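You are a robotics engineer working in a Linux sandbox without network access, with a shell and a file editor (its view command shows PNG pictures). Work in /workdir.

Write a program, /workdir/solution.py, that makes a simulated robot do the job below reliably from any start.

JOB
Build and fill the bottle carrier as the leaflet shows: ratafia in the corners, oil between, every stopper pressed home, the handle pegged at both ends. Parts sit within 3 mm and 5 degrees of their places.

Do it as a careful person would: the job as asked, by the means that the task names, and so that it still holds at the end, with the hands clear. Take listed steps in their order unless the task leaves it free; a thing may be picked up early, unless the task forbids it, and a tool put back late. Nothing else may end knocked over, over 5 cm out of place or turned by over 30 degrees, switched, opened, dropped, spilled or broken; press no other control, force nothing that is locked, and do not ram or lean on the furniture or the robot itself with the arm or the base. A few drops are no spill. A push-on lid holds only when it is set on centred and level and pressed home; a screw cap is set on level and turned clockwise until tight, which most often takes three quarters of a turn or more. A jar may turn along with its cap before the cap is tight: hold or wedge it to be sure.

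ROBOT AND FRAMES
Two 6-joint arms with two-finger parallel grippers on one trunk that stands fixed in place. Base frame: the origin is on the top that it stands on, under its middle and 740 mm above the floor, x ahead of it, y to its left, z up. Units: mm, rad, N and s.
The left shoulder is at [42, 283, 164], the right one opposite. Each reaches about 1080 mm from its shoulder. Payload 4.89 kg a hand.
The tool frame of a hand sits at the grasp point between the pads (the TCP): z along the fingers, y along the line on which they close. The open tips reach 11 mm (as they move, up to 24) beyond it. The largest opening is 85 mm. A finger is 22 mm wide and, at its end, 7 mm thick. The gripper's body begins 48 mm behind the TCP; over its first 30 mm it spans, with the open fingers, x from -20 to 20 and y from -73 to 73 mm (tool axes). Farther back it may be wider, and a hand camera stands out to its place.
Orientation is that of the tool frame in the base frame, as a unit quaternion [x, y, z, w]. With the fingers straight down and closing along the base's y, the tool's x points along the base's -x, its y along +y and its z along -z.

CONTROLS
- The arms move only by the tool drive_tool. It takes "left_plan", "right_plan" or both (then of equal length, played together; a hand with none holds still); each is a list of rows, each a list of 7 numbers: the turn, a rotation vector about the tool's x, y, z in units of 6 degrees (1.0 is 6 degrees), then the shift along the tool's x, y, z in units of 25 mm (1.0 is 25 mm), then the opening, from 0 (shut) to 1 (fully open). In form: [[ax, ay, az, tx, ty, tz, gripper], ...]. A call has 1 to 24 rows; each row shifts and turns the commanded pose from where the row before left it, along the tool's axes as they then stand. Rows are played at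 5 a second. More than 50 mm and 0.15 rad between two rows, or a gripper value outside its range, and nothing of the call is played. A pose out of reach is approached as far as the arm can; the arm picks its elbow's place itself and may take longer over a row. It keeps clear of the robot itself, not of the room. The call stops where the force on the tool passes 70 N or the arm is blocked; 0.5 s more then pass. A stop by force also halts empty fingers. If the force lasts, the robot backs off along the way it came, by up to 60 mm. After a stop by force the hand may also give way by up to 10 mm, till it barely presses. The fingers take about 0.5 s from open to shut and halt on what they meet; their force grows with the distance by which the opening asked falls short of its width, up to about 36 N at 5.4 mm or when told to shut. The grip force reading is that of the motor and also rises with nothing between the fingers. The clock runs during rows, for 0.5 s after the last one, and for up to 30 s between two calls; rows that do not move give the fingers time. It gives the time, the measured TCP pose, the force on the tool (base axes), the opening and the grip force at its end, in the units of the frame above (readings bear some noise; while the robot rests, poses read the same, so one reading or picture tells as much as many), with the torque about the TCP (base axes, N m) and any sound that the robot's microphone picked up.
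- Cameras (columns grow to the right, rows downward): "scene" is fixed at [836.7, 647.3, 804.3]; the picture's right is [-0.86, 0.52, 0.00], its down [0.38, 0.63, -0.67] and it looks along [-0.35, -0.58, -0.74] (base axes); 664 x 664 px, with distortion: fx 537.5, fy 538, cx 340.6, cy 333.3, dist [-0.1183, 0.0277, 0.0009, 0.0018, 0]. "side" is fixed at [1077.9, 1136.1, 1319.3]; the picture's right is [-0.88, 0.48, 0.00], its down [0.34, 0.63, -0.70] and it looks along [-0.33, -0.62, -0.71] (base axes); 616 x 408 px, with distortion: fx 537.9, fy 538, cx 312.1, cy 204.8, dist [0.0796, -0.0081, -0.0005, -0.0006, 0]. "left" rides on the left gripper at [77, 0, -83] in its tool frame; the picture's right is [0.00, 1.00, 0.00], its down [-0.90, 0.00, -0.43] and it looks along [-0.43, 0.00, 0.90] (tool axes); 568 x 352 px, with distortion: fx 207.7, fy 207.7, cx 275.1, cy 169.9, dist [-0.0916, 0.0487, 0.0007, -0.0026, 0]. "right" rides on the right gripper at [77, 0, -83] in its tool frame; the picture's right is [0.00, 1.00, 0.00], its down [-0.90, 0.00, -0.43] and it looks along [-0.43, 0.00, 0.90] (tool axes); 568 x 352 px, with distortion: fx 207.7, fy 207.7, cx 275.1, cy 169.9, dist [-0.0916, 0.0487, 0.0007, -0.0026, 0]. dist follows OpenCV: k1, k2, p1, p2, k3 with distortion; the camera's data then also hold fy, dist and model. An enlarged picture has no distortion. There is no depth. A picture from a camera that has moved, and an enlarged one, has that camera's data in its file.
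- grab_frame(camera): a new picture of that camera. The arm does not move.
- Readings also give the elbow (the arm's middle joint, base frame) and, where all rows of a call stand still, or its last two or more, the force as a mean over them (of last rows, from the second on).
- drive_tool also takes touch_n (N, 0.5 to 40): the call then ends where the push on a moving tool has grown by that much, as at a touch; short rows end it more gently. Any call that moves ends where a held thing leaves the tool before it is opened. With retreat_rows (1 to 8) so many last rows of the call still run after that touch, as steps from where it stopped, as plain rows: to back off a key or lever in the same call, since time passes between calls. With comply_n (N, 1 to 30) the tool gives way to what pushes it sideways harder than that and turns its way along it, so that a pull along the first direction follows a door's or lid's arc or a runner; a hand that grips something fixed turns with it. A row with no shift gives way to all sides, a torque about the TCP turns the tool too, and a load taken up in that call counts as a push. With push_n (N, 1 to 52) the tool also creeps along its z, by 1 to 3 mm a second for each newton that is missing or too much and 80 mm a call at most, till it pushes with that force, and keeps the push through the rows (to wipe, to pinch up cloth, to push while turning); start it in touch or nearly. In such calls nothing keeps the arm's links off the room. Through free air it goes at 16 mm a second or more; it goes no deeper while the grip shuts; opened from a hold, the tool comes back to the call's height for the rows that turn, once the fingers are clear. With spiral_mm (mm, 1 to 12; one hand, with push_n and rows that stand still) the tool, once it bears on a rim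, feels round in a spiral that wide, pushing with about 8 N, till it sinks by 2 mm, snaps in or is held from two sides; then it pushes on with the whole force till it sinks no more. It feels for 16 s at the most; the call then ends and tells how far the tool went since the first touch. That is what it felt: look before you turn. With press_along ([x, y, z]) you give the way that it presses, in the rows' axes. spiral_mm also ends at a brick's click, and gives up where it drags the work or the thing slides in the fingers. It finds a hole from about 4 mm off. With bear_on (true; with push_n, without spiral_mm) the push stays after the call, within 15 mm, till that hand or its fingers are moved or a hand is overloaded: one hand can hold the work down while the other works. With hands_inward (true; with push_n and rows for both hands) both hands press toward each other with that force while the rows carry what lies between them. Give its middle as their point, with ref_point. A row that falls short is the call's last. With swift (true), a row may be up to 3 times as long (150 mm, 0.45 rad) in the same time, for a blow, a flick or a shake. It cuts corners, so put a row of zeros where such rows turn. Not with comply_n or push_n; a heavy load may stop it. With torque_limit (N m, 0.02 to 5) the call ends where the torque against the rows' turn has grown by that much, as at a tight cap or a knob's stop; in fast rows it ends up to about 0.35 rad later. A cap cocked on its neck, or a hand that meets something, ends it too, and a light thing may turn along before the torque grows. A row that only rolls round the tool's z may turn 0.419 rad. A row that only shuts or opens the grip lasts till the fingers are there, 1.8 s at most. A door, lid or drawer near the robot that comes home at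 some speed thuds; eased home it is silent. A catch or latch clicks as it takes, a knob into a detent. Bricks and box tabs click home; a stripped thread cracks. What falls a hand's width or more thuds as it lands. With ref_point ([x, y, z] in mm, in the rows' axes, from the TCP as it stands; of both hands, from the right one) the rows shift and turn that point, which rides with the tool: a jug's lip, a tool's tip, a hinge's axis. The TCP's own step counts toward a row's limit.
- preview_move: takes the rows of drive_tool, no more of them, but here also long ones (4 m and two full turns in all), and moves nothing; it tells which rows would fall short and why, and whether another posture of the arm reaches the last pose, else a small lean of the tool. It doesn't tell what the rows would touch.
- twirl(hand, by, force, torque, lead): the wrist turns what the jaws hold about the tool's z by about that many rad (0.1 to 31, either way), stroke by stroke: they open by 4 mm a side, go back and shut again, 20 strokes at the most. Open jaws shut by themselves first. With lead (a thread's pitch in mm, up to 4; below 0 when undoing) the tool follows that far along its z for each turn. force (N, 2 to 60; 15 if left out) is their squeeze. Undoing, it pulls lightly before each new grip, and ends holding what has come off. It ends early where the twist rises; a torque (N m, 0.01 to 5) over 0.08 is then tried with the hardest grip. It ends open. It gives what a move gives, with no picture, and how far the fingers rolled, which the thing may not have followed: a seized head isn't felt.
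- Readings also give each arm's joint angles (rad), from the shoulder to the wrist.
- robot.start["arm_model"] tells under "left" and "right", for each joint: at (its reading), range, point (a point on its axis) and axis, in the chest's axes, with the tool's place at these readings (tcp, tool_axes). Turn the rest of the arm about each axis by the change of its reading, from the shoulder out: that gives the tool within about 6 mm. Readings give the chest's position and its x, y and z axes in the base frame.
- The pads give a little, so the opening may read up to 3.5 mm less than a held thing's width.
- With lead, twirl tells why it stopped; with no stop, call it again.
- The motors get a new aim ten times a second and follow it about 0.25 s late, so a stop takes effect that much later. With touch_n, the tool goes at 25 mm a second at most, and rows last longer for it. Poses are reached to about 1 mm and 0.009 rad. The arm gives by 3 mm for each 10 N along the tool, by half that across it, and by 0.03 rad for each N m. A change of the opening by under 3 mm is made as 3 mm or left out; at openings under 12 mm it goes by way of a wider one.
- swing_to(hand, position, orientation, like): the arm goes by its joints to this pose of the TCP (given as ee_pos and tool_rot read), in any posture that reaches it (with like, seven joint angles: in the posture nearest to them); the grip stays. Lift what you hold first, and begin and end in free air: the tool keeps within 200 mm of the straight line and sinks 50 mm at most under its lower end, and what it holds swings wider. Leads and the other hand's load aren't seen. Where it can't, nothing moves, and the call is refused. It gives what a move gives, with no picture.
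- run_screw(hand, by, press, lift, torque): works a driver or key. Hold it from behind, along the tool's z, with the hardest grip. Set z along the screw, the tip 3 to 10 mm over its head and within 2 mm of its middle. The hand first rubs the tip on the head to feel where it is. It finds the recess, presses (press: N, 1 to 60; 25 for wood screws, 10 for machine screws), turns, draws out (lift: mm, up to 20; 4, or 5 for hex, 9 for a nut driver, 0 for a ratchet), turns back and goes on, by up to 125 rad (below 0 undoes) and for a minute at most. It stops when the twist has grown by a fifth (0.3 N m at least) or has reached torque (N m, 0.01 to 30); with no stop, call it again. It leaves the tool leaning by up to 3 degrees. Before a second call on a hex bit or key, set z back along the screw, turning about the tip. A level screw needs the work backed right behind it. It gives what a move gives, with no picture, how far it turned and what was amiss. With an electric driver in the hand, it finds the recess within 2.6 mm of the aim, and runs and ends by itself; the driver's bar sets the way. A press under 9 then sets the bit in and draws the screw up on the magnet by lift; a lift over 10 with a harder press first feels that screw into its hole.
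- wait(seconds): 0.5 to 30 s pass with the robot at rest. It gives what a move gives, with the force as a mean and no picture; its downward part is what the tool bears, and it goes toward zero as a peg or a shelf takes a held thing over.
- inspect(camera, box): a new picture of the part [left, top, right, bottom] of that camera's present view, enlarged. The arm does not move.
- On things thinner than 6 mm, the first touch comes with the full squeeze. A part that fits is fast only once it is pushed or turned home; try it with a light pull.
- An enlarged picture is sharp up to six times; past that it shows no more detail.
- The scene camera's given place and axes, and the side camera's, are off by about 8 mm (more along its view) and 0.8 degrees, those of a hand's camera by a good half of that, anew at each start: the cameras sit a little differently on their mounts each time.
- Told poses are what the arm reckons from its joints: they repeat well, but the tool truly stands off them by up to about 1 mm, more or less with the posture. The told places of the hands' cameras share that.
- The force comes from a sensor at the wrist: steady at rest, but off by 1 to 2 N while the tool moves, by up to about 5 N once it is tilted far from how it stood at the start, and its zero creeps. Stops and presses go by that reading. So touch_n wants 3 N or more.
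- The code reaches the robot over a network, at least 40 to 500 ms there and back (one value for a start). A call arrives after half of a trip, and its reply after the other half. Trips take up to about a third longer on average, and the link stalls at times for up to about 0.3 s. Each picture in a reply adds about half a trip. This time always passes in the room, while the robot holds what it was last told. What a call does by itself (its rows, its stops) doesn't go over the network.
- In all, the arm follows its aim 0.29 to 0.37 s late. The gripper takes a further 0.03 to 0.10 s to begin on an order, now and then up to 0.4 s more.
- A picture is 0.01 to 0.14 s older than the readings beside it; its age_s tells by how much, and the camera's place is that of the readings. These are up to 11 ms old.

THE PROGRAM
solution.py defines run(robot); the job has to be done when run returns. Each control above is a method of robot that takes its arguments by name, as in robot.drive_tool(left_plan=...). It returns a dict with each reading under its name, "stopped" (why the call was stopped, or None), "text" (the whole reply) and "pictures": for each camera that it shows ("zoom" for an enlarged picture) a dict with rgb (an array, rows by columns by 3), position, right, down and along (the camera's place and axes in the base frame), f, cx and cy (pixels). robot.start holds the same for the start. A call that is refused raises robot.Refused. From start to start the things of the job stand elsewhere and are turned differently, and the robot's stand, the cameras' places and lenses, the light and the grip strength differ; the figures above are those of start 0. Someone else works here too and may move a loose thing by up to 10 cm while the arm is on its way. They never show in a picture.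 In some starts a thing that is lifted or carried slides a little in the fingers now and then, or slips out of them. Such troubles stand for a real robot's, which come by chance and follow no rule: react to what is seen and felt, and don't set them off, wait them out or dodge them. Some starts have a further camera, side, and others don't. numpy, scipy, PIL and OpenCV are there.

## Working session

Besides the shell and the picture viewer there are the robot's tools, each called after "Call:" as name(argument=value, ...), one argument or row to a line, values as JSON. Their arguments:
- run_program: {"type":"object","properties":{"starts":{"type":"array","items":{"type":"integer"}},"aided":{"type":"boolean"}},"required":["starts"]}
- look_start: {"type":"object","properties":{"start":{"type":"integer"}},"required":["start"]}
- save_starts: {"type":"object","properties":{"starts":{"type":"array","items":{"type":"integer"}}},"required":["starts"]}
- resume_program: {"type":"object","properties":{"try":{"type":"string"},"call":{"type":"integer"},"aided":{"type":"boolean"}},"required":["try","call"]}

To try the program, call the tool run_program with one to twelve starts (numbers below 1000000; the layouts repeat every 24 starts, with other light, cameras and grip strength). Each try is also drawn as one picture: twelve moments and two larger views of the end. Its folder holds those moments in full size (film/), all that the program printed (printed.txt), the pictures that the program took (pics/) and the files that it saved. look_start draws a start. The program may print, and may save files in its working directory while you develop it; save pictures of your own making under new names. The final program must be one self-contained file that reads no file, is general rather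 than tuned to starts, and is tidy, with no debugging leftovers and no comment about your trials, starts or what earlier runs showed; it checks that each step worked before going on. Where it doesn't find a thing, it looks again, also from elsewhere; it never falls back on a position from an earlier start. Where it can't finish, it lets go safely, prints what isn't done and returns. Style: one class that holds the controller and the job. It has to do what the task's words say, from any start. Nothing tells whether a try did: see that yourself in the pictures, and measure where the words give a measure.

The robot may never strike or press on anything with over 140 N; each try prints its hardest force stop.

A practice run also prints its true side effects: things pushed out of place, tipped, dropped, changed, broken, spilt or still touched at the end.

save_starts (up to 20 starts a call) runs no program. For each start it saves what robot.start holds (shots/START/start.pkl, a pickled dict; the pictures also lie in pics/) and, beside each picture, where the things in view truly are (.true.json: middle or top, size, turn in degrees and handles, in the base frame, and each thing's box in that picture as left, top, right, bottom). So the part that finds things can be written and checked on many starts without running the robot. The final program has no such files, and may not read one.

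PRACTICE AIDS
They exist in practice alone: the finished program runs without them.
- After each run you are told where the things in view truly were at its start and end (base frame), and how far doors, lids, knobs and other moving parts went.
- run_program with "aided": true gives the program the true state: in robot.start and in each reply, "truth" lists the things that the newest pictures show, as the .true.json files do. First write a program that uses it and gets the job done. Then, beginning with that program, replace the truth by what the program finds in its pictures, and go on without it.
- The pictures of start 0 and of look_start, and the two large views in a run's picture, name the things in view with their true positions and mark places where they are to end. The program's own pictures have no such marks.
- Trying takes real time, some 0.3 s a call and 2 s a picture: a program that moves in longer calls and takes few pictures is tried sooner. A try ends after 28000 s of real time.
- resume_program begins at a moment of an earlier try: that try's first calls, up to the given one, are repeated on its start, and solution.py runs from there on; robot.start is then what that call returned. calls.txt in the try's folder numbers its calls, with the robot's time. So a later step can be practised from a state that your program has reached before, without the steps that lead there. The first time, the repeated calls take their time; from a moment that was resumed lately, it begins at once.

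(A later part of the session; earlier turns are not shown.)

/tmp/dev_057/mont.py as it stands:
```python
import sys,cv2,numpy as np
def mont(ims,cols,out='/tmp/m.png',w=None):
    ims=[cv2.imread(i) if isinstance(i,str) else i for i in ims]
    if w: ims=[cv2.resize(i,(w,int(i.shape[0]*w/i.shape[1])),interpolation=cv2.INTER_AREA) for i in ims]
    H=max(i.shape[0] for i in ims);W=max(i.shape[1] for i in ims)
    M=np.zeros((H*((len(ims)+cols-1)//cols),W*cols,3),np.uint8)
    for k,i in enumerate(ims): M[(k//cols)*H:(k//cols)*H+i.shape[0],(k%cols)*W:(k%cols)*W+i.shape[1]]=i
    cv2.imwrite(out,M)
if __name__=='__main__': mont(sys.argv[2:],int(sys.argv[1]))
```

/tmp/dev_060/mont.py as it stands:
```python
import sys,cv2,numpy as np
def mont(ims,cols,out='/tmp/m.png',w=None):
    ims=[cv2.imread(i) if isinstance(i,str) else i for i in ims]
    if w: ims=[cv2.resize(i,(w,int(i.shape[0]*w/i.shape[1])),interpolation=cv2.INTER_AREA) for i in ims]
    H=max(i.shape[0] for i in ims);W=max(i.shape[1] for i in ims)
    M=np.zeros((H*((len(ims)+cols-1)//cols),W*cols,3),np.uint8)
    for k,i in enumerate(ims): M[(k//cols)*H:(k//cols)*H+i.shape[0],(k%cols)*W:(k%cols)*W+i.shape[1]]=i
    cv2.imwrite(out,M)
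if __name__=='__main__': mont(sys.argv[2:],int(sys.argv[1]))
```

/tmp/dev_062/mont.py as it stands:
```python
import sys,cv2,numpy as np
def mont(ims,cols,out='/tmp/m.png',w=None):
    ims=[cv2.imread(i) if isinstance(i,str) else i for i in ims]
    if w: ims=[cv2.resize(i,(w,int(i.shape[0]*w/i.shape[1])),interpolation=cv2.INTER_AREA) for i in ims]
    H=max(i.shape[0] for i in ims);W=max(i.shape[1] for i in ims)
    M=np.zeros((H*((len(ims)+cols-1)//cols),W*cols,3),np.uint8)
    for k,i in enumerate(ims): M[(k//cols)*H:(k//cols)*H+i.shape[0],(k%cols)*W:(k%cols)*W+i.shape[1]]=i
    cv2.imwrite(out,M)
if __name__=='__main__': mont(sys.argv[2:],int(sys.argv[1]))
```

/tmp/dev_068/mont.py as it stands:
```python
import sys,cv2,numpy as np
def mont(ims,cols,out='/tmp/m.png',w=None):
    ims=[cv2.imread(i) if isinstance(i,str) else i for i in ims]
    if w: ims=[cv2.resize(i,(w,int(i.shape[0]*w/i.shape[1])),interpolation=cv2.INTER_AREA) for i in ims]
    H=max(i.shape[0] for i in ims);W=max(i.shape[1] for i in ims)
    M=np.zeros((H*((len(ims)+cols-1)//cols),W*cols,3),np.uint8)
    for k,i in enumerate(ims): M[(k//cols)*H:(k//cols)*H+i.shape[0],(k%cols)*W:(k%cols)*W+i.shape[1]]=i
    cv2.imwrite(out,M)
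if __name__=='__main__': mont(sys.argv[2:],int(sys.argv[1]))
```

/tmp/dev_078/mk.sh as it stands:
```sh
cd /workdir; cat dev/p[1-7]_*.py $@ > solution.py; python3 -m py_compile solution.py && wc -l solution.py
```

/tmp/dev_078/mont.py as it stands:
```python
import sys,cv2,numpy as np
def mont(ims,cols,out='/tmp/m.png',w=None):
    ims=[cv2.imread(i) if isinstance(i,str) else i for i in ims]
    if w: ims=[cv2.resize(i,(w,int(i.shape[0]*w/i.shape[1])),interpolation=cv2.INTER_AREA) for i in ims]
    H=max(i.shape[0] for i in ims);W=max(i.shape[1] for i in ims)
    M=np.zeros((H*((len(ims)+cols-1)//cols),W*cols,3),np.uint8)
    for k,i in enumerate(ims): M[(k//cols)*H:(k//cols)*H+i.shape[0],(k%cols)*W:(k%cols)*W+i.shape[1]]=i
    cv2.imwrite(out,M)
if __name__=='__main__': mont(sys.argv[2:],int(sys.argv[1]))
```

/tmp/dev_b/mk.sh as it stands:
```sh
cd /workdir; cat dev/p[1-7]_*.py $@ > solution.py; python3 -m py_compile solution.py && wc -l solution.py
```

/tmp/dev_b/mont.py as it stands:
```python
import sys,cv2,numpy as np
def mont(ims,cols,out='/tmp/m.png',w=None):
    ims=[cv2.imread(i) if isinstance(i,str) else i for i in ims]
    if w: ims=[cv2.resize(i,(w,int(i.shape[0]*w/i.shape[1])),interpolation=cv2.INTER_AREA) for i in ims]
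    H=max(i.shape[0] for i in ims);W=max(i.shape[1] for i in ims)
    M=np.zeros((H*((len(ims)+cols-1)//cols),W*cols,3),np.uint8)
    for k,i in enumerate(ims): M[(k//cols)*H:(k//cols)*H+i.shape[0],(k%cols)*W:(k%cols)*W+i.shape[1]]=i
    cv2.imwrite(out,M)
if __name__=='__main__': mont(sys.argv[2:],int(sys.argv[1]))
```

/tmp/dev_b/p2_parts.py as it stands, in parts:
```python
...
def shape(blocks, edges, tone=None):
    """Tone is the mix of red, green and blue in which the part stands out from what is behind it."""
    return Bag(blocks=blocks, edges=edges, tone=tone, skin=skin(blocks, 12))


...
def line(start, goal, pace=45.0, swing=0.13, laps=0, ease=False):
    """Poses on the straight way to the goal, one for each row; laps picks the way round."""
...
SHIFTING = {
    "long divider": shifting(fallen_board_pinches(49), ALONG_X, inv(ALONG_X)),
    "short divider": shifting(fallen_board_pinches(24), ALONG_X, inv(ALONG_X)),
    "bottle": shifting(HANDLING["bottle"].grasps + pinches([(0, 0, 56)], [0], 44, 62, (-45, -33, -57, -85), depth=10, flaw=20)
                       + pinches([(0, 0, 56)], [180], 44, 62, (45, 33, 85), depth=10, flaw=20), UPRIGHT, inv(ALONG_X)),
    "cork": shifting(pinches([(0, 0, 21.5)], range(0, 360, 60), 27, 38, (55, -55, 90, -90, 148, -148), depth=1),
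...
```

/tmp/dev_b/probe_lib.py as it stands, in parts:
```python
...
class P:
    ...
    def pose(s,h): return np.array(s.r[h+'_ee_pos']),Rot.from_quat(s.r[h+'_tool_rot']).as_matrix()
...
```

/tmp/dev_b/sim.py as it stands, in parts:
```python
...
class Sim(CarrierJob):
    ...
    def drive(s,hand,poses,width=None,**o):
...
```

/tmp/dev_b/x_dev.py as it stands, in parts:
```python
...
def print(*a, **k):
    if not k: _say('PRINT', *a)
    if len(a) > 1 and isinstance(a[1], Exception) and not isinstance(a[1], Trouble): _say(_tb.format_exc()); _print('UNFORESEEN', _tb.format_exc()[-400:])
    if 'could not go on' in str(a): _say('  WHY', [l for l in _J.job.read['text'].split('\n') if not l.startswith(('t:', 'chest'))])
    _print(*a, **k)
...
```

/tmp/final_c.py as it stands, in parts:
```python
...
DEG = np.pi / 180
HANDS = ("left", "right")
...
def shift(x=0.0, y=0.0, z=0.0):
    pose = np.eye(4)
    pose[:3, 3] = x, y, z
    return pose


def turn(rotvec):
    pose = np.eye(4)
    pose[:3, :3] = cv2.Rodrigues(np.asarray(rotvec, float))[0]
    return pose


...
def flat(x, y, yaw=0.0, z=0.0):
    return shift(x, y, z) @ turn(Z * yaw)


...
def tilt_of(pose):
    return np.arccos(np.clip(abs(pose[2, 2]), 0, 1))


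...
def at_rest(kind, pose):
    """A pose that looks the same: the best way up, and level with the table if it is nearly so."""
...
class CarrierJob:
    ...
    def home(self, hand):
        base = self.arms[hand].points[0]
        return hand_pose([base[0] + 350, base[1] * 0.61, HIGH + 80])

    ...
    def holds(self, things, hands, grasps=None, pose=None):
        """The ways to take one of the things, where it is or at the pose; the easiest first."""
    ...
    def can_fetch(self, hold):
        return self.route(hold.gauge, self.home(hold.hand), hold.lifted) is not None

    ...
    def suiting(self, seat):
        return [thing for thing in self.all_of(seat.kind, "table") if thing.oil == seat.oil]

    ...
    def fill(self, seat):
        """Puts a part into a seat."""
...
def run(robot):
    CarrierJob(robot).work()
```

```bash
cd /workdir; ls runs/085_start253/film runs/086_start259/film; ls runs/086_start259/pics | grep png | tail -40 | tr '\n' ' '; sh dev/mk.sh dev/x_dev.py
```

```text
runs/085_start253/film:
00_0s.png
01_50s.png
02_109s.png
03_162s.png
04_226s.png
05_314s.png
06_394s.png
07_547s.png
08_789s.png
09_984s.png
10_1179s.png
11_1380s.png

runs/086_start259/film:
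00_0s.png
01_26s.png
02_56s.png
03_100s.png
04_130s.png
05_165s.png
06_213s.png
07_268s.png
08_353s.png
09_458s.png
10_570s.png
11_708s.png
198_zoom.png 200_zoom.png 202_zoom.png 204_zoom.png 209_zoom.png 211_zoom.png 213_zoom.png 215_zoom.png 217_zoom.png 219_zoom.png 224_zoom.png 227_zoom.png 229_zoom.png 231_zoom.png 233_zoom.png 235_zoom.png 238_zoom.png 241_zoom.png 243_zoom.png 245_zoom.png 247_zoom.png 249_zoom.png 252_zoom.png 255_zoom.png 257_zoom.png 259_zoom.png 261_zoom.png 263_zoom.png 266_zoom.png 268_zoom.png 271_zoom.png 273_zoom.png 275_zoom.png 277_zoom.png 282_zoom.png 284_zoom.png 286_zoom.png 290_zoom.png 296_zoom.png 301_zoom.png 2254 solution.py
```

View /workdir/runs/085_start253/film.png

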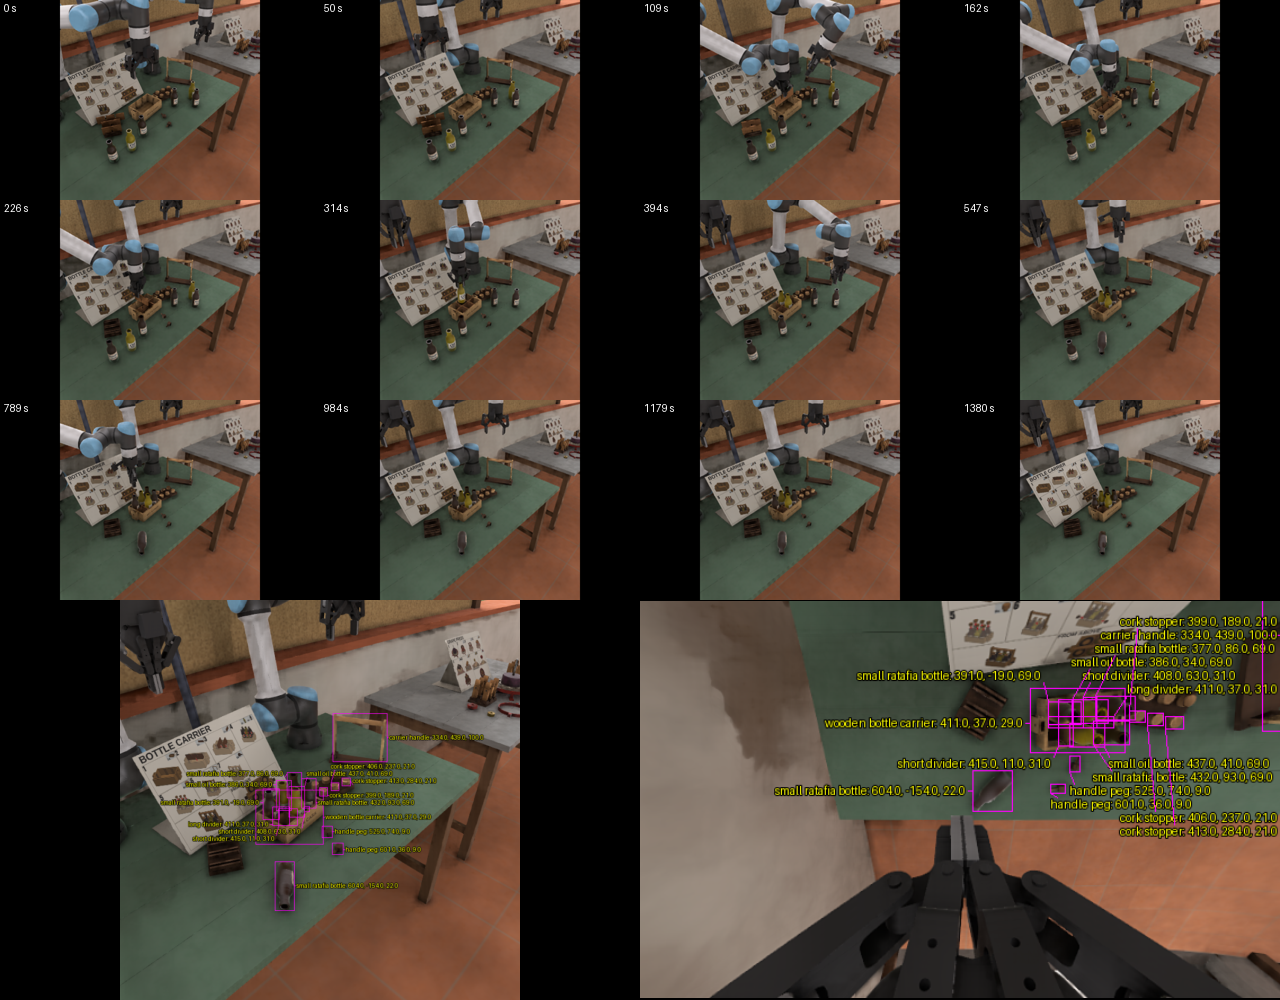

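View /workdir/runs/086_start259/film.png

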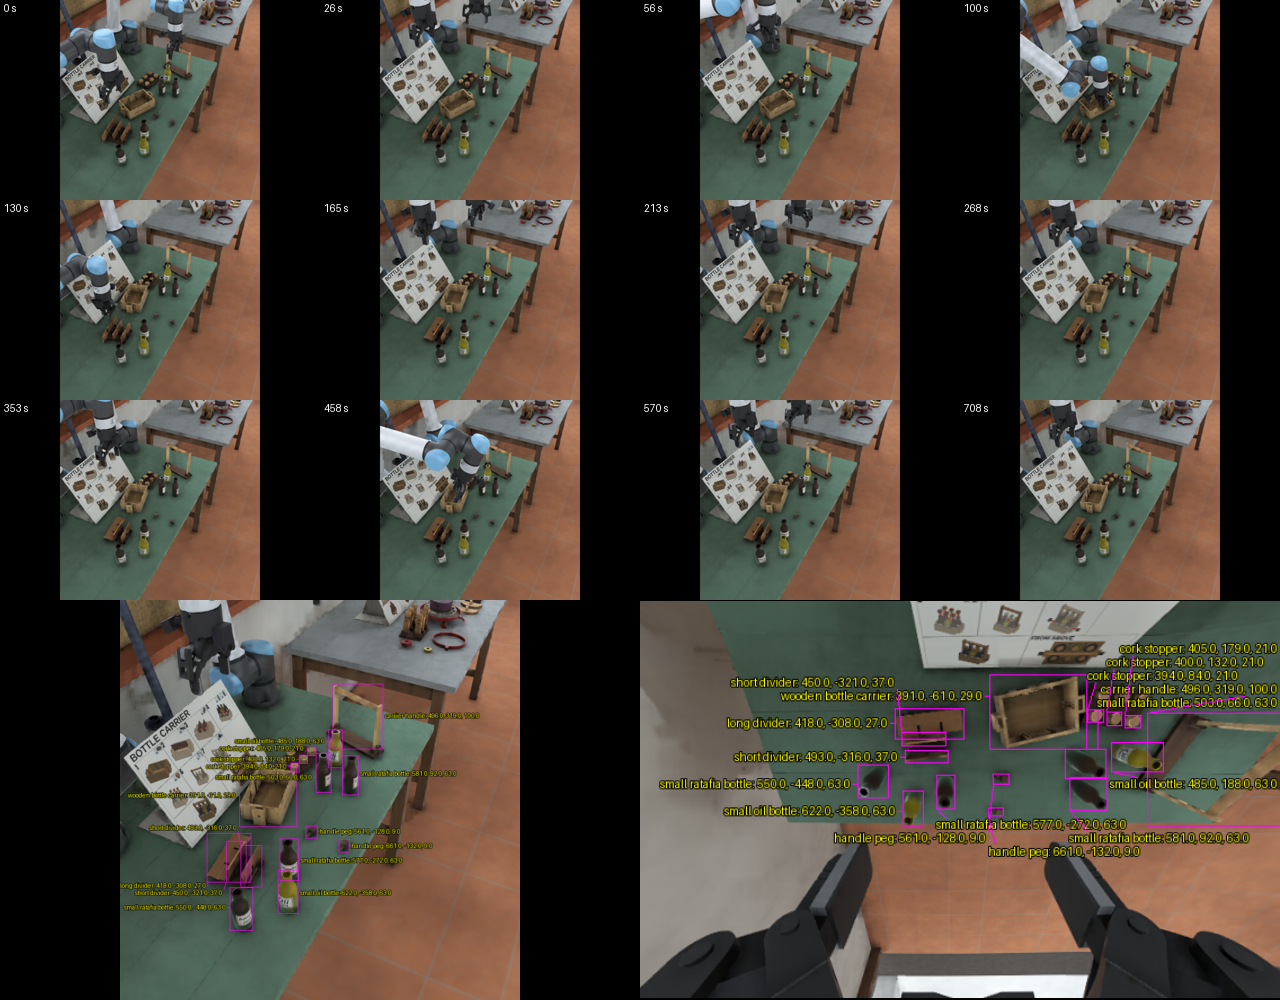

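```bash
cd /workdir; sed -n 285,415p dev/p6_job.py; sed -n 40,106p dev/p6_job.py
```

```text
            pose = flat(thing.pose[0, 3] + x, thing.pose[1, 3] + y, yaw_of(thing.pose) + yaw, height) @ rest
            covered = apply(pose, points)
            outline = cv2.convexHull(covered[:, :2].astype(np.float32))[:, 0]
            if all(within(self.table, corner) > 30 for corner in outline) and np.linalg.norm(pose[:2, 3]) > 170:
                near = [b for b in blocks if apart(b[0], pose) < reach + margin + np.linalg.norm(b[1])]
                if distance_to(near + POST, covered).min() > margin:
                    yield pose

    def set_down(self, hand, pose):
        """Puts what the hand holds on the table, or back into its holder."""
        thing = self.load[hand]
        goal = shift(z=LIFT) @ pose @ inv(thing.grip)
        self.travel(hand, goal)
        self.settle(hand, goal)
        if not self.feel(hand, -Z * (LIFT + 15), 4, 3):
            raise Trouble(f"the {thing.kind} did not come down on anything")
        if thing.kind in HOLDERS and not askew(pose) and pose[2, 3] > 3 and (goal - self.tool(hand))[2, 3] < LIFT - 5:
            self.spiral(hand)
        self.let_go(hand, "fixed" if thing is self.carrier else "table", thing.grasp.opening, way_off(pose, thing.grasp))
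        self.place(thing, shift(*(thing.pose - pose)[:2, 3]) @ pose)
        self.rise(hand, HANDLING[thing.kind].hover - LIFT)
        self.measure(hand, thing)

    def put_back(self):
        """Empties the hands: each part goes back to where it was taken from."""
        for hand in HANDS:
            if self.load[hand]:
                self.set_down(hand, self.load[hand].pose)

    def lay_aside(self):
        """Empties the hands on the bare table."""
        for hand, thing in self.load.items():
            places = islice(self.free_places(thing, [0], 50), 0, 60, 6) if thing else ()
            pose = next((pose for pose in places if self.go(hand, shift(z=160) @ pose @ inv(thing.grip))), None)
            if pose is not None:
                self.set_down(hand, pose)

    def relocate(self, thing, grasps, places, suits):
        """Moves a thing to the first place that suits and that a hand can take it to; returns whether there was one."""
        self.put_back()
        holds = list(islice(filter(self.can_fetch, self.holds([thing], HANDS, grasps)), 8))
        for pose in places if holds else ():
            able = (hold for hold in holds if all(self.ease_of(hold.gauge, pose @ hold.grasp.pose, way) > -np.inf
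                                                  for way in (Z * LIFT, way_off(pose, hold.grasp))))
            first = next(able, None)
            for hold in [first, *able] if first and suits(pose) else ():
                if self.can_bring(hold, shift(z=LIFT) @ pose @ hold.grasp.pose):
                    self.pick(hold)
                    self.set_down(hold.hand, pose)
                    return True
        return False

    def imagine(self, test, carrier, filled):
        """What a test gives with the carrier at that pose, so many seats filled, and of the loose parts only the pegs left."""
        present = self.things
        self.things = [t for t in present if t is not self.carrier and (t.where == "fixed" or t.kind == "peg")]
        self.things.append(Bag(kind="carrier", pose=carrier, where="fixed"))
        self.things += [Bag(kind=s.kind, pose=carrier @ s.pose, where="carrier") for s in self.seats[:filled]]
        result, self.things = test(), present
        return result

    def can_take(self, peg):
        return any(hold.ease > 8 and self.can_fetch(hold) for hold in self.holds([peg], HANDS, SHIFTING["peg"].grasps))

    def make_room(self):
        """Moves the empty carrier if the hands could not get at its two ends once it is full, or at a peg beside it."""
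        way = HANDLING["peg"]
        grip = inv(way.grasps[0].pose)
        tall, low = POST + self.walls + self.blocks_of("leaflet"), self.blocks_of("rack", "tray", "stand") + POST
        gauges = [(self.gauge(hand, 30, tall, rival=self.rival(hand, self.home(self.other(hand)))),
                   self.gauge(hand, 30, low, apply(grip, SHAPES["peg"].skin))) for hand in HANDS]

        def open_end(place, margin):
            poses = [place @ shift(*off) @ inv(grip) for off in (0 * X, way.entry, (way.entry + way.lookout) / 2, way.lookout)]
            return any(self.room(wide, poses, margin) > margin and self.room(near, poses[:2]) > 3
                       and abs(self.posture(wide.hand, poses[0])[-1]) < 2.9 for wide, near in gauges)

        def will_do(carrier, margin):
            return (all(open_end(carrier @ seat.pose, margin) for seat in self.seats[-2:])
                    and self.imagine(lambda: all(map(self.can_take, pegs)), carrier, 0))

        for pegs in (self.all_of("peg"), []):
            if will_do(self.carrier.pose, 5):
                return
            for margin in (14, 7, 3):
                places = self.free_places(self.carrier, np.arange(-90, 91, 10) * DEG, max(margin - 1, 6))
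                if self.relocate(self.carrier, None, places, lambda pose: will_do(pose, margin)):
                    return
        raise self.cramped("there is no room to work at the carrier's ends")

    def lay_ready(self, thing, seat):
        """Moves a part to where a hand can take it for its seat; returns whether that could be done."""
        def handy(pose):
            return any(hold.ease > 12 for hold in self.holds([thing], HANDS, pose=pose)) and self.choose(seat, [thing], pose)

        def handy_at_the_end(pose):
            return self.imagine(lambda: handy(pose), self.carrier.pose, -2)

        way = SHIFTING[thing.kind]
        rests = way.rests if askew(thing.pose) else way.rests[:1]
        places = islice(self.free_places(thing, np.arange(-180, 180, 30) * DEG, 25, rests), 2500 * len(rests))
        self.upset |= HOLDERS.keys() & {thing.kind}
        return self.relocate(thing, way.grasps, places, handy_at_the_end if thing.kind == "peg" else handy)

    def lay_open(self, handle):
        """Moves a fallen handle, flat as it is, to where a hand gets at a leg with ease; returns whether that could be done."""
        def handy(pose):
            holds = self.holds([handle], HANDS, leg_pinches(46), pose)[:2]
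            return any(hold.ease > -15 and self.can_fetch(hold) for hold in holds)

        rest = turn(X * np.copysign(np.pi / 2, handle.pose[2, 1]))
        places = islice(self.free_places(handle, np.arange(-180, 180, 20) * DEG, 15, [rest]), 2500)
        return self.relocate(handle, leg_pinches(65, 90, 110, 130), places, handy)

    def free_pegs(self):
        """Moves the pegs that no hand could get at once the carrier is full."""
        for peg, seat in zip(self.all_of("peg", "table"), self.seats[-2:]):
            if not self.imagine(lambda: self.can_take(peg), self.carrier.pose, -2):
                self.lay_ready(peg, seat)

    def bring_to_hand(self, seat):
        """Moves a part that no hand can take as it lies, or a bottle that stands in its way."""
        if not self.suiting(seat):
            raise Trouble(f"no {seat.kind} was found")
        if any(self.lay_ready(thing, seat) for thing in self.suiting(seat)):
            return
        for thing in self.suiting(seat):
            if thing.kind == "handle" and askew(thing.pose) and self.lay_open(thing):
                return
            for bottle in sorted(self.all_of("bottle", "table"), key=lambda b: apart(b.pose, thing.pose)):
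                places, far = self.free_places(bottle, [0], 40), lambda pose: apart(pose, thing.pose) > 170
        for kind, merit in (("leaflet", 0.15), ("carrier", 0.2)):
            for pose in find(kind, views, TABLE, self.table, POST + bases, 1, merit):
                if not self.all_of(kind):
                    self.things.append(Bag(kind=kind, pose=pose, where="fixed"))
                for thing in self.all_of(kind, "fixed"):
                    change = yaw_of(pose) - yaw_of(thing.pose)
                    self.place(thing, pose @ turn(Z * (wrap(change, SIGNS[kind].period) - change)))
            for view in views:
                view.blockers += self.blocks_of("leaflet")
        if not self.all_of("leaflet") or not self.all_of("carrier"):
            return False
        self.carrier = self.all_of("carrier")[0]
        self.walls = walls(self.table[..., 0].max(), abs(yaw_of(self.all_of("leaflet")[0].pose)) < np.pi / 2)
        old = [t for t in self.things if t.where == "table"]
        self.things = [t for t in self.things if t.where != "table"]
        for kind in LOOSE:
            known = self.obstacles(skip=self.all_of(HOLDERS.get(kind))) + bases
            poses = find(kind, views, TABLE, self.table, known, self.missing(kind), least) if self.missing(kind) else []
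            self.enlist(kind, poses, [t for t in old if t.kind == kind and not askew(t.pose)], views)
        return not any(map(self.missing, LOOSE))

    def missing(self, kind):
        return sum(seat.kind == kind for seat in self.seats) - len(self.all_of(kind))

    def enlist(self, kind, poses, old, views):
        """Lists the parts found upright at the poses, and old ones that may be hidden.

        Where one of the kind has fallen, only those are believed that still stand in their old places.
        """
        if kind in self.upset:
            self.things += [t for t in old if any(apart(t.pose, pose) < 4 for pose in poses)]
            return
        for pose in poses:
            self.things.append(Bag(kind=kind, pose=pose, where="table", oil=kind == "bottle" and holds_oil(views, pose)))
            if kind in HOLDERS and all(apart(pose, holder.pose) > 10 for holder in self.all_of(HOLDERS[kind])):
                self.things.append(Bag(kind=HOLDERS[kind], pose=flat(*pose[:2, 3], yaw_of(pose)), where="fixed"))
        unseen = [t for t in old if all(apart(t.pose, pose) > 15 for pose in poses)]
        self.things += unseen[:self.missing(kind)]

    def look_round(self, points, border):
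        """Close pictures of the points, with a border, from all the sides that a free hand gets to."""
        middle, views = points.mean(axis=0), []
        for hand in sorted(HANDS, key=lambda h: np.linalg.norm(self.arms[h].points[0] - middle)):
            if len(views) < 3 and not self.load[hand]:
                self.make_way(hand)
                gauge = self.present_gauge(hand)
                for heading in np.arange(-150, 180, 60) * DEG:
                    poses = (self.facing(hand, middle, 340, heading, lean * DEG) for lean in (24, 12, 0))
                    if any(self.room(gauge, [pose]) > 15 and self.go(hand, pose, OPEN) for pose in poses):
                        views.append(self.look(hand, points, border))
                self.park(hand)
        return views

    def hunt(self, kind, views):
        """Looks closely at whatever has the colour of a missing part, which may lie anyhow."""
        known = lambda: self.obstacles(skip=self.all_of(HOLDERS.get(kind)))
        for cloud in clouds(kind, views, self.table, known())[:self.missing(kind) + 3]:
            if self.missing(kind) and np.median(distance_to(known(), cloud)) > 3:
                close = self.look_round(cloud, 25 + np.ptp(SHAPES[kind].skin, axis=0).max() / 2)
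                result = trace(kind, close, self.table, known(), cloud) if len(close) > 1 else None
                if result and result.share > 0.68 and result.merit > 0.35:
                    oil = kind == "bottle" and holds_oil(close, result.pose)
                    self.things.append(Bag(kind=kind, pose=result.pose, where="table", oil=oil))
                    self.upset |= HOLDERS.keys() & {kind}
        if self.missing(kind):
            self.upset.discard(kind)
```

```bash
cd /workdir; cp /tmp/final_c.py solution.py; grep -n "^SHIFTING" -B75 -A22 solution.py | cut -d- -f2- | cut -c1-160; sed -n 415,422p dev/p6_job.py
```

```text
        poses.append(pose)
    return poses


# ---------------------------------------------------------------- how the parts are held

def handling(grasps, hover, lookout, entry, turns, loose, held):
    """How a part is taken and put.

    hover: the height of the last look before it is taken; lookout and entry: where it is held, off its
    place, for a look at the carrier and before it goes in; turns: in how many turns about z it fits
    there; loose and held: how far (mm, degrees) it may be from where it is expected, on the table and
    in the fingers.
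    """
    scale = np.array([1, 1, 1, DEG, DEG, DEG])
    return Bag(grasps=grasps, hover=hover, lookout=lookout, entry=entry, loose=loose * scale, held=held * scale,
               turns=[turn(Z * 2 * np.pi * k / turns) for k in range(turns)])


def pinches(points, headings, thick, opening, leans=(0,), rolls=(0,), depth=0.0, floor=-np.inf, flaw=0.0, lying=UPRIGHT,
            roofed=False):
    """Grasps that put the tips of the shut fingers that deep beyond one of the points; angles in degrees.

    Leaning fingers are raised until their lower corners are above the floor. The flaw counts against a grasp.
    All is given for the part at the pose lying. Roofed fingers have some of the upright part above them.
    """
    return [Bag(pose=inv(lying) @ hand_pose((x, y, max(z, floor + 11 * abs(np.sin(lean * DEG)))), heading * DEG)
                @ turn(X * roll * DEG) @ turn(Y * -lean * DEG) @ shift(z=depth - tip_reach(thick)),
                thick=thick, opening=opening, flaw=flaw, roofed=roofed)
            for x, y, z in points for roll in rolls for lean in leans for heading in headings]


def board_pinches(places, flaw=0.0):
    return (pinches([(x, 0, 27) for x in places], BOTH_WAYS, 5, 22, flaw=flaw)
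            + pinches([(x, 0, 33) for x in places], BOTH_WAYS, 5, 22, (15, -15, 28, -28, 40, -40), flaw=flaw))


BOTH_WAYS = (0, 180)
HANDLING = {
    "carrier": handling(pinches([(0, s * 54.5, 36) for s in SIDES], BOTH_WAYS, 8, 26), 150, None, None, 1,
                        (8, 8, 0, 0, 0, 4), (6, 2, 6, 3, 3, 2)),
    "long divider": handling(board_pinches([0]) + board_pinches((49, -49), 25), 90, Z * 74, Z * 74, 2,
                             (8, 8, 0, 2, 0, 5), (9, 0.7, 9, 0, 8, 0.7)),
    "short divider": handling(board_pinches((24, -24)), 70, Z * 74, Z * 74, 2,
                              (8, 8, 0, 2, 0, 5), (9, 0.7, 9, 0, 8, 0.7)),
    "bottle": handling(pinches([(0, 0, 121)], range(0, 360, 30), 25, 42, (0, 22, -25, -45), depth=21), 70, Z * 143, Z * 143, 12,
                       (8, 8, 0, 0, 0, 0), (6, 0.7, 8, 1, 6, 0)),
    "cork": handling(pinches([(0, 0, 16.5)], range(0, 360, 20), 27, 38, (0, 22, -22, -40), floor=14), 70, Z * 50, Z * 50, 12,
                     (8, 8, 0, 0, 0, 0), (5, 0.7, 4, 0, 6, 0)),
    "handle": handling(pinches([(0, 0, BAR_HEIGHT)], BOTH_WAYS, 18, 50, (0, 18, -18, 33, -33), (0, 22, -22, 42, -42), 15), 90,
                       Z * 150, Z * 68, 2, (12, 12, 0, 7, 0, 5), (9, 0.7, 6, 6, 5, 1)),
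    "peg": handling(pinches([(-4, 0, -3)], [0], 18, 32, [24]), 60, X * -50 + Z * 130, X * -36, 1,
                    (8, 8, 0, 0, 0, 25), (0, 0.7, 5, 0, 10, 2)),
}


def fallen_board_pinches(place):
    """Across a divider that lies flat, or on the faces of one that stands on its head."""
    flat_ways = [shift(0, s * 25, 2.5) @ turn(X * s * np.pi / 2) for s in SIDES]
    across = [grasp for lying in flat_ways for grasp in
              pinches([(0, 0, 0)], BOTH_WAYS, 50, 64, (32, -32, -45, -56), floor=0.3, lying=lying)]
    return across + pinches([(s * place, 0, 18) for s in SIDES], BOTH_WAYS, 5, 22, (135, -135))


def shifting(grasps, *rests):
    """Grasps that serve to move a part, though not to put it in, and the ways in which it may be laid down."""
    return Bag(grasps=grasps, rests=rests)


def leg_pinches(*leans):
    """On a leg of a handle that lies flat; leans are taken from its upright."""
    return pinches([(s * 89.3, 0, z) for s in SIDES for z in (112, 82, 52)], (90, 270), 8, 22, np.outer(leans, SIDES).ravel(),
                   depth=3, flaw=30, roofed=True)


529:SHIFTING = {
    "long divider": shifting(fallen_board_pinches(49), ALONG_X, inv(ALONG_X)),
    "short divider": shifting(fallen_board_pinches(24), ALONG_X, inv(ALONG_X)),
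    "bottle": shifting(HANDLING["bottle"].grasps + pinches([(0, 0, 56)], [0], 44, 62, (-45, -33, -57, -85), depth=10, flaw=20)
                       + pinches([(0, 0, 56)], [180], 44, 62, (45, 33, 85), depth=10, flaw=20), UPRIGHT, inv(ALONG_X)),
    "cork": shifting(pinches([(0, 0, 21.5)], range(0, 360, 60), 27, 38, (55, -55, 90, -90, 148, -148), depth=1),
                     UPRIGHT, ALONG_X, inv(ALONG_X)),
    "handle": shifting(HANDLING["handle"].grasps + leg_pinches(36, 46, 57), UPRIGHT),
    "peg": shifting(pinches([(0, 0, -3)], BOTH_WAYS, 18, 32, (0, 20, -20, 35, -35, -50), floor=-7.5)
                    + pinches([(10.5, 0, -4)], (90, 270), 39, 51, (0, 20, -20, 33, -33, -45), floor=-7.5), UPRIGHT),
}


def way_out(part, tool):
    """The direction in which the fingers leave a part at that pose: up, but between the pads if it lies askew."""
    return unit(Z - tool[:3, 1] * tool[2, 1]) if askew(part) else Z


def way_off(part, grasp):
    """The way on which the fingers leave a part that they have set down at that pose."""
    return (part @ grasp.pose)[:3, 2] * -45 if grasp.roofed else Z * LIFT

# ---------------------------------------------------------------- fitting shapes to pictures
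                places, far = self.free_places(bottle, [0], 40), lambda pose: apart(pose, thing.pose) > 170
                if 0 < apart(bottle.pose, thing.pose) < 150 and self.relocate(bottle, None, places, far):
                    return
        raise self.cramped(f"no {seat.kind} is within reach")

    # ------------------------------------------------------------ putting

    def watch(self, hand, points, normal, later):
```

```bash
cd /workdir; python3 - <<'E'
import sys; sys.path.insert(0,'dev')
from mont import mont
import glob
a=sorted(glob.glob('runs/086_start259/pics/*_zoom.png')); b=sorted(glob.glob('runs/085_start253/pics/*_zoom.png'),key=lambda f:int(f.split('/')[-1][:3]))
print([f.split('/')[-1][:3] for f in a]); print([f.split('/')[-1][:3] for f in b][-30:])
import subprocess
print(subprocess.run('tail -45 runs/085_start253/calls.txt | tr "\n" ";"',shell=True,capture_output=True,text=True).stdout)
E
```

```text
['004', '005', '007', '009', '011', '012', '015', '018', '020', '024', '025', '028', '029', '031', '033', '035', '038', '040', '047', '061', '067', '078', '081', '083', '085', '088', '091', '094', '097', '099', '101', '104', '106', '110', '112', '114', '117', '119', '121', '125', '127', '130', '132', '134', '136', '142', '144', '146', '150', '152', '154', '156', '159', '161', '164', '167', '169', '171', '173', '175', '179', '181', '183', '185', '188', '190', '193', '195', '198', '200', '202', '204', '209', '211', '213', '215', '217', '219', '224', '227', '229', '231', '233', '235', '238', '241', '243', '245', '247', '249', '252', '255', '257', '259', '261', '263', '266', '268', '271', '273', '275', '277', '282', '284', '286', '290', '296', '301']
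['543', '545', '547', '549', '551', '554', '556', '558', '560', '562', '564', '568', '570', '572', '574', '576', '578', '581', '583', '585', '587', '589', '591', '596', '598', '600', '602', '604', '606', '612']
521 1259.5 s drive_tool;522 1259.6 s inspect;523 1264.2 s drive_tool;524 1264.2 s inspect;525 1267.7 s drive_tool;526 1271.6 s drive_tool;527 1271.7 s inspect;528 1276.3 s drive_tool;529 1276.4 s inspect;530 1281.0 s drive_tool;531 1281.1 s inspect;532 1283.4 s drive_tool;533 1283.5 s inspect;534 1288.1 s drive_tool;535 1288.2 s inspect;536 1292.8 s drive_tool;537 1292.9 s inspect;538 1296.3 s drive_tool;539 1313.2 s drive_tool;540 1314.0 s drive_tool;541 1314.1 s inspect;542 1317.5 s drive_tool;543 1317.6 s inspect;544 1320.8 s drive_tool;545 1320.8 s inspect;546 1324.0 s drive_tool;547 1324.1 s inspect;548 1327.3 s drive_tool;549 1327.3 s inspect;550 1330.8 s drive_tool;551 1330.8 s inspect;552 1336.5 s drive_tool;553 1337.3 s drive_tool;554 1351.9 s drive_tool;555 1357.6 s drive_tool;556 1359.9 s drive_tool;557 1360.0 s inspect;558 1362.0 s drive_tool;559 1364.1 s drive_tool;560 1365.8 s drive_tool;561 1368.0 s drive_tool;562 1369.2 s drive_tool;563 1372.8 s drive_tool;564 1378.4 s drive_tool;565 1379.5 s drive_tool;
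```

```bash
cd /workdir; python3 dev/mont.py 3 runs/086_start259/pics/{125,127,130,132,134,136}_zoom.png; python3 -c "
import cv2;i=cv2.imread('/tmp/m.png');print(i.shape);cv2.imwrite('/tmp/m.png',cv2.resize(i,None,fx=1500/i.shape[1],fy=1500/i.shape[1]))"; grep -n '"rack"' dev/p2_parts.py | cut -c1-200; grep -n "def divider\|def rack\|^def askew\|^ALONG_X\|^UPRIGHT" -A7 dev/p[12]_*.py | cut -d- -f3- | cut -c1-160
cat > /tmp/b253.py <<'E'
exec(open('/workdir/dev/sim.py').read().split("def _one")[0])
def world(yaw=139,x=604,y=-154):
    s=Sim(13,True); s.first=False
    for h in HANDS: s.drive(h,line(s.aim[h],s.home(h),20))
    empty=None
    for seat in s.seats:
        if seat.kind in('long divider','short divider','bottle'):
            p=s.carrier.pose@seat.pose
            if seat.kind=='bottle' and np.hypot(p[0,3]-444,p[1,3]+12)<15: empty=seat; continue
            t=s.suiting(seat)[0]; t.pose=p; t.where='carrier'; seat.part=t
    t=s.suiting(empty)[0]
    t.pose=at_rest('bottle',flat(x,y,yaw*DEG,22)@turn(Y*np.pi/2)@shift(z=-63))
    s.notes=[]
    return s,empty,t
if __name__=='__main__':
    s,seat,t=world(); print(t.pose.round(2))
    for name,g in (('handling',None),('shifting',SHIFTING['bottle'].grasps)):
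        H=s.holds([t],HANDS,g); print(name,[(h.hand,round(h.ease),h.grasp.thick,round(tilt_of(h.grasp.pose)/DEG),s.can_fetch(h)) for h in H])
    t0=time.time()
    try: s.fill(seat); print('ok')
    except Trouble as e: print('FAIL',e)
    print(s.notes,time.time()-t0)
E
OMP_NUM_THREADS=1 timeout 100 python3 /tmp/b253.py
```

```text
(702, 1704, 3)
88:    "rack": boxy([block(-46, 46, -23, 23, 0, 12), block(-41, 41, -10, 10, 12, 24)], 3),
dev/p1_geom.py:69:def askew(pose):
    return pose[2, 2] < np.cos(8 * DEG)


def wrap(angle, period=2 * np.pi):
    return (angle + period / 2) % period - period / 2



dev/p2_parts.py:10:UPRIGHT, ALONG_X = np.eye(4), turn(Y * np.pi / 2)

BRIGHT = (1.0, 0.0, 0.0)


def shape(blocks, edges, tone=None):
    """Tone is the mix of red, green and blue in which the part stands out from what is behind it."""
    return Bag(blocks=blocks, edges=edges, tone=tone, skin=skin(blocks, 12))

dev/p2_parts.py:34:def divider_shape(half_length, slots, slots_up):
    cuts = [-half_length] + [x + s * 2.9 for x in slots for s in (-1, 1)] + [half_length]
    whole, cut = ((0, 25), (25, 50)) if slots_up else ((25, 50), (0, 25))
    blocks = [block(-half_length, half_length, -2.5, 2.5, *whole)]
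    return boxy(blocks + [block(a, b, -2.5, 2.5, *cut) for a, b in zip(cuts[::2], cuts[1::2])], 1.5)


def bottle_shape():
[[  -0.      0.66   -0.75  651.55]
 [  -0.      0.75    0.66 -195.33]
 [   1.      0.      0.     22.  ]
 [   0.      0.      0.      1.  ]]
handling []
shifting [('left', 11, 44, 85, True), ('right', 5, 44, 85, True), ('right', 4, 44, 57, True), ('right', 3, 44, 85, True), ('right', -1, 44, 45, True), ('right', -7, 44, 45, True)]
    PICK right bottle (651.5 -195.3 22.0 | -104.43 tilt 90.00) heading 139 lean 45 cpu 6
    NOTE moved bottle 22mm -113deg
    PICK left bottle (651.5 -195.3 0.0 | 165.57 tilt 0.00) heading -44 lean 0 cpu 11
ok
['moved bottle 22mm -113deg'] 10.892268896102905
```

View /tmp/m.png

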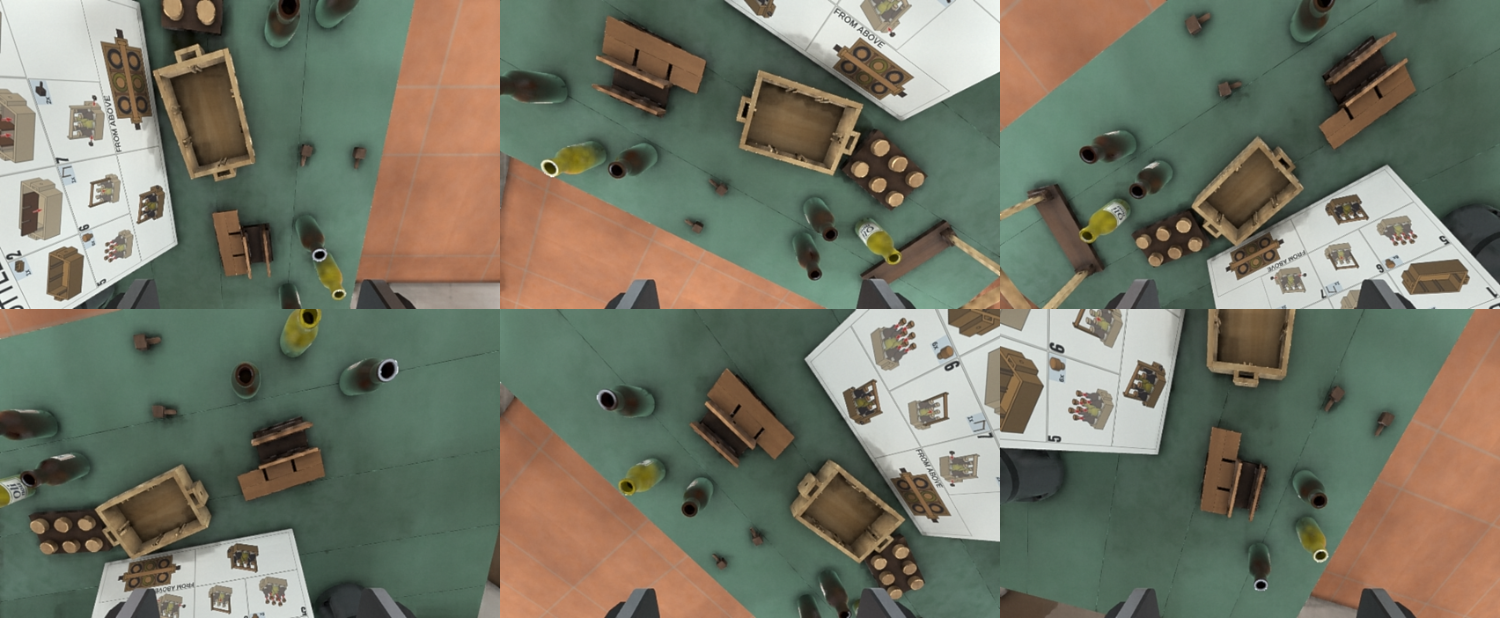

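```bash
cd /workdir; python3 dev/mont.py 4 runs/085_start253/pics/{596,598,600,602,604,606,612}_zoom.png; python3 -c "
import cv2;i=cv2.imread('/tmp/m.png');cv2.imwrite('/tmp/m.png',cv2.resize(i,None,fx=1500/i.shape[1],fy=1500/i.shape[1]))"; grep -n "divider_shape(" dev/p2_parts.py | cut -c1-160; grep -n "^def trace" -A32 dev/p4_search.py | cut -d- -f2- | cut -c1-150;  grep -n "^def make_view" -A8 dev/p*.py | cut -d- -f3- | cut -c1-150; ls runs/085_start253/pics | grep png | cut -c1-3 | tr '\n' ' ' | tail -c 760
cat > /tmp/b253b.py <<'E'
exec(open('/tmp/b253.py').read().split("if __name__")[0])
s,seat,t=world(-41)
for name,g in (('handling',None),('shifting',SHIFTING['bottle'].grasps)):
    H=s.holds([t],HANDS,g); print(name,[(h.hand,round(h.ease),h.grasp.thick,round(tilt_of(h.grasp.pose)/DEG),s.can_fetch(h)) for h in H])
t0=time.time()
try: s.fill(seat); print('ok')
except Trouble as e: print('FAIL',e)
print(s.notes,time.time()-t0)
E
echo; OMP_NUM_THREADS=1 timeout 100 python3 /tmp/b253b.py
```

```text
34:def divider_shape(half_length, slots, slots_up):
81:    "long divider": divider_shape(76.6, (-CELL / 2, CELL / 2), True),
82:    "short divider": divider_shape(50.1, (0,), False),
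237:def trace(kind, views, table, known, cloud):
    """The pose, anyhow about the cloud, in which a part fills its colour's patch in the views; as fit gives it."""
    part, dice = SHAPES[kind], np.random.default_rng(0)
    points, normals = surface(part, 150, dice)
    middle, size = (points.min(axis=0) + points.max(axis=0)) / 2, np.linalg.norm(points.std(axis=0))
    images = [evidence(kind, view, table, known) for view in views]
    gaps = [ndimage.distance_transform_edt(image < 0.4) * np.linalg.norm(view.pose[:3, 3] - cloud[0]) / view.f
            for view, image in zip(views, images)]

    def filling(turns, places, reach):
        at = (points - middle) @ turns.transpose(0, 2, 1) + places[:, None]
        score = np.minimum(at[..., 2].min(axis=1) + 2, 0) / 50
        for view, image, away in zip(views, images, gaps):
            near = np.where(image == 0, 0.3, np.maximum(2 * np.exp(-away / reach) - 1, image)).astype(np.float32)
            facing = abs((unit(places - view.pose[:3, 3])[:, None] @ turns)[:, 0] @ normals.T)
            score += (facing * sample(near, project(view, at))).sum(axis=1) / facing.sum(axis=1) / len(views)
        return score

    turns, places = scatter(kind, points - middle, cloud, 1200, dice)
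    for stride in np.geomspace(size / 3, 0.6, 30):
        steps = dice.normal(size=(len(turns), 8, 6)) * stride * np.linspace(0, 1, 8)[:, None]
        turns = Rotation.from_rotvec(steps[..., 3:].reshape(-1, 3) / size).as_matrix() @ turns.repeat(8, axis=0)
        places = (places[:, None] + steps[..., :3]).reshape(-1, 3)
        scores = filling(turns, places, 0.3 + stride).reshape(-1, 8)
        best = (8 * np.arange(len(scores)) + scores.argmax(axis=1))[np.argsort(-scores.max(axis=1))]
        ways = np.round(turns[best, :, 2]) @ [1, 3, 9]
        better_alike = np.tril(ways[:, None] == ways).sum(axis=1)
        best = best[np.argsort(0.01 * better_alike - scores.ravel()[best])[:len(best) * 7 // 8]]
        turns, places = turns[best], places[best]

    def fitted(about_middle):
        result = fit(part, about_middle @ shift(*-middle), views, [2.5] * 3 + [3 / size] * 3, middle, known, 800)
        result.merit = result.share * filling(result.pose[None, :3, :3], apply(result.pose, middle)[None], 0.3)[0]
dev/p3_vision.py:3:def make_view(picture, pose, blockers=()):
    """An undistorted picture with its camera's pose and the blocks that hide parts of it."""
    return Bag(rgb=picture["rgb"], pose=pose, f=picture["f"], centre=np.array([picture["cx"], picture["cy"]]),
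               blockers=list(blockers), slopes={})


def project(view, points):
    local = (points - view.pose[:3, 3]) @ view.pose[:3, :3]
    return view.centre + view.f * local[..., :2] / np.maximum(local[..., 2:], 1.0)
008 011 012 014 017 019 023 024 027 028 030 031 034 036 039 044 057 058 059 063 064 065 072 080 090 091 092 096 097 098 105 110 130 131 132 136 137 138 147 152 169 170 183 184 189 197 198 211 212 218 225 226 237 238 250 251 254 263 264 276 277 281 290 292 294 296 298 301 304 306 308 310 312 315 318 320 322 324 326 329 332 334 336 338 340 342 346 348 350 352 354 356 361 376 377 386 387 396 397 402 404 406 408 410 412 415 418 420 422 424 426 429 431 433 435 438 440 443 445 447 449 451 453 457 459 461 463 465 467 471 473 475 477 479 481 484 486 488 490 492 495 498 500 502 504 506 508 511 513 515 518 520 522 526 528 530 532 534 536 541 543 545 547 549 551 554 556 558 560 562 564 568 570 572 574 576 578 581 583 585 587 589 591 596 598 600 602 604 606 612 
handling []
shifting [('left', 11, 44, 85, True), ('right', -7, 44, 85, True), ('right', -9, 44, 85, True)]
FAIL no bottle is within reach
[] 32.47696542739868
```

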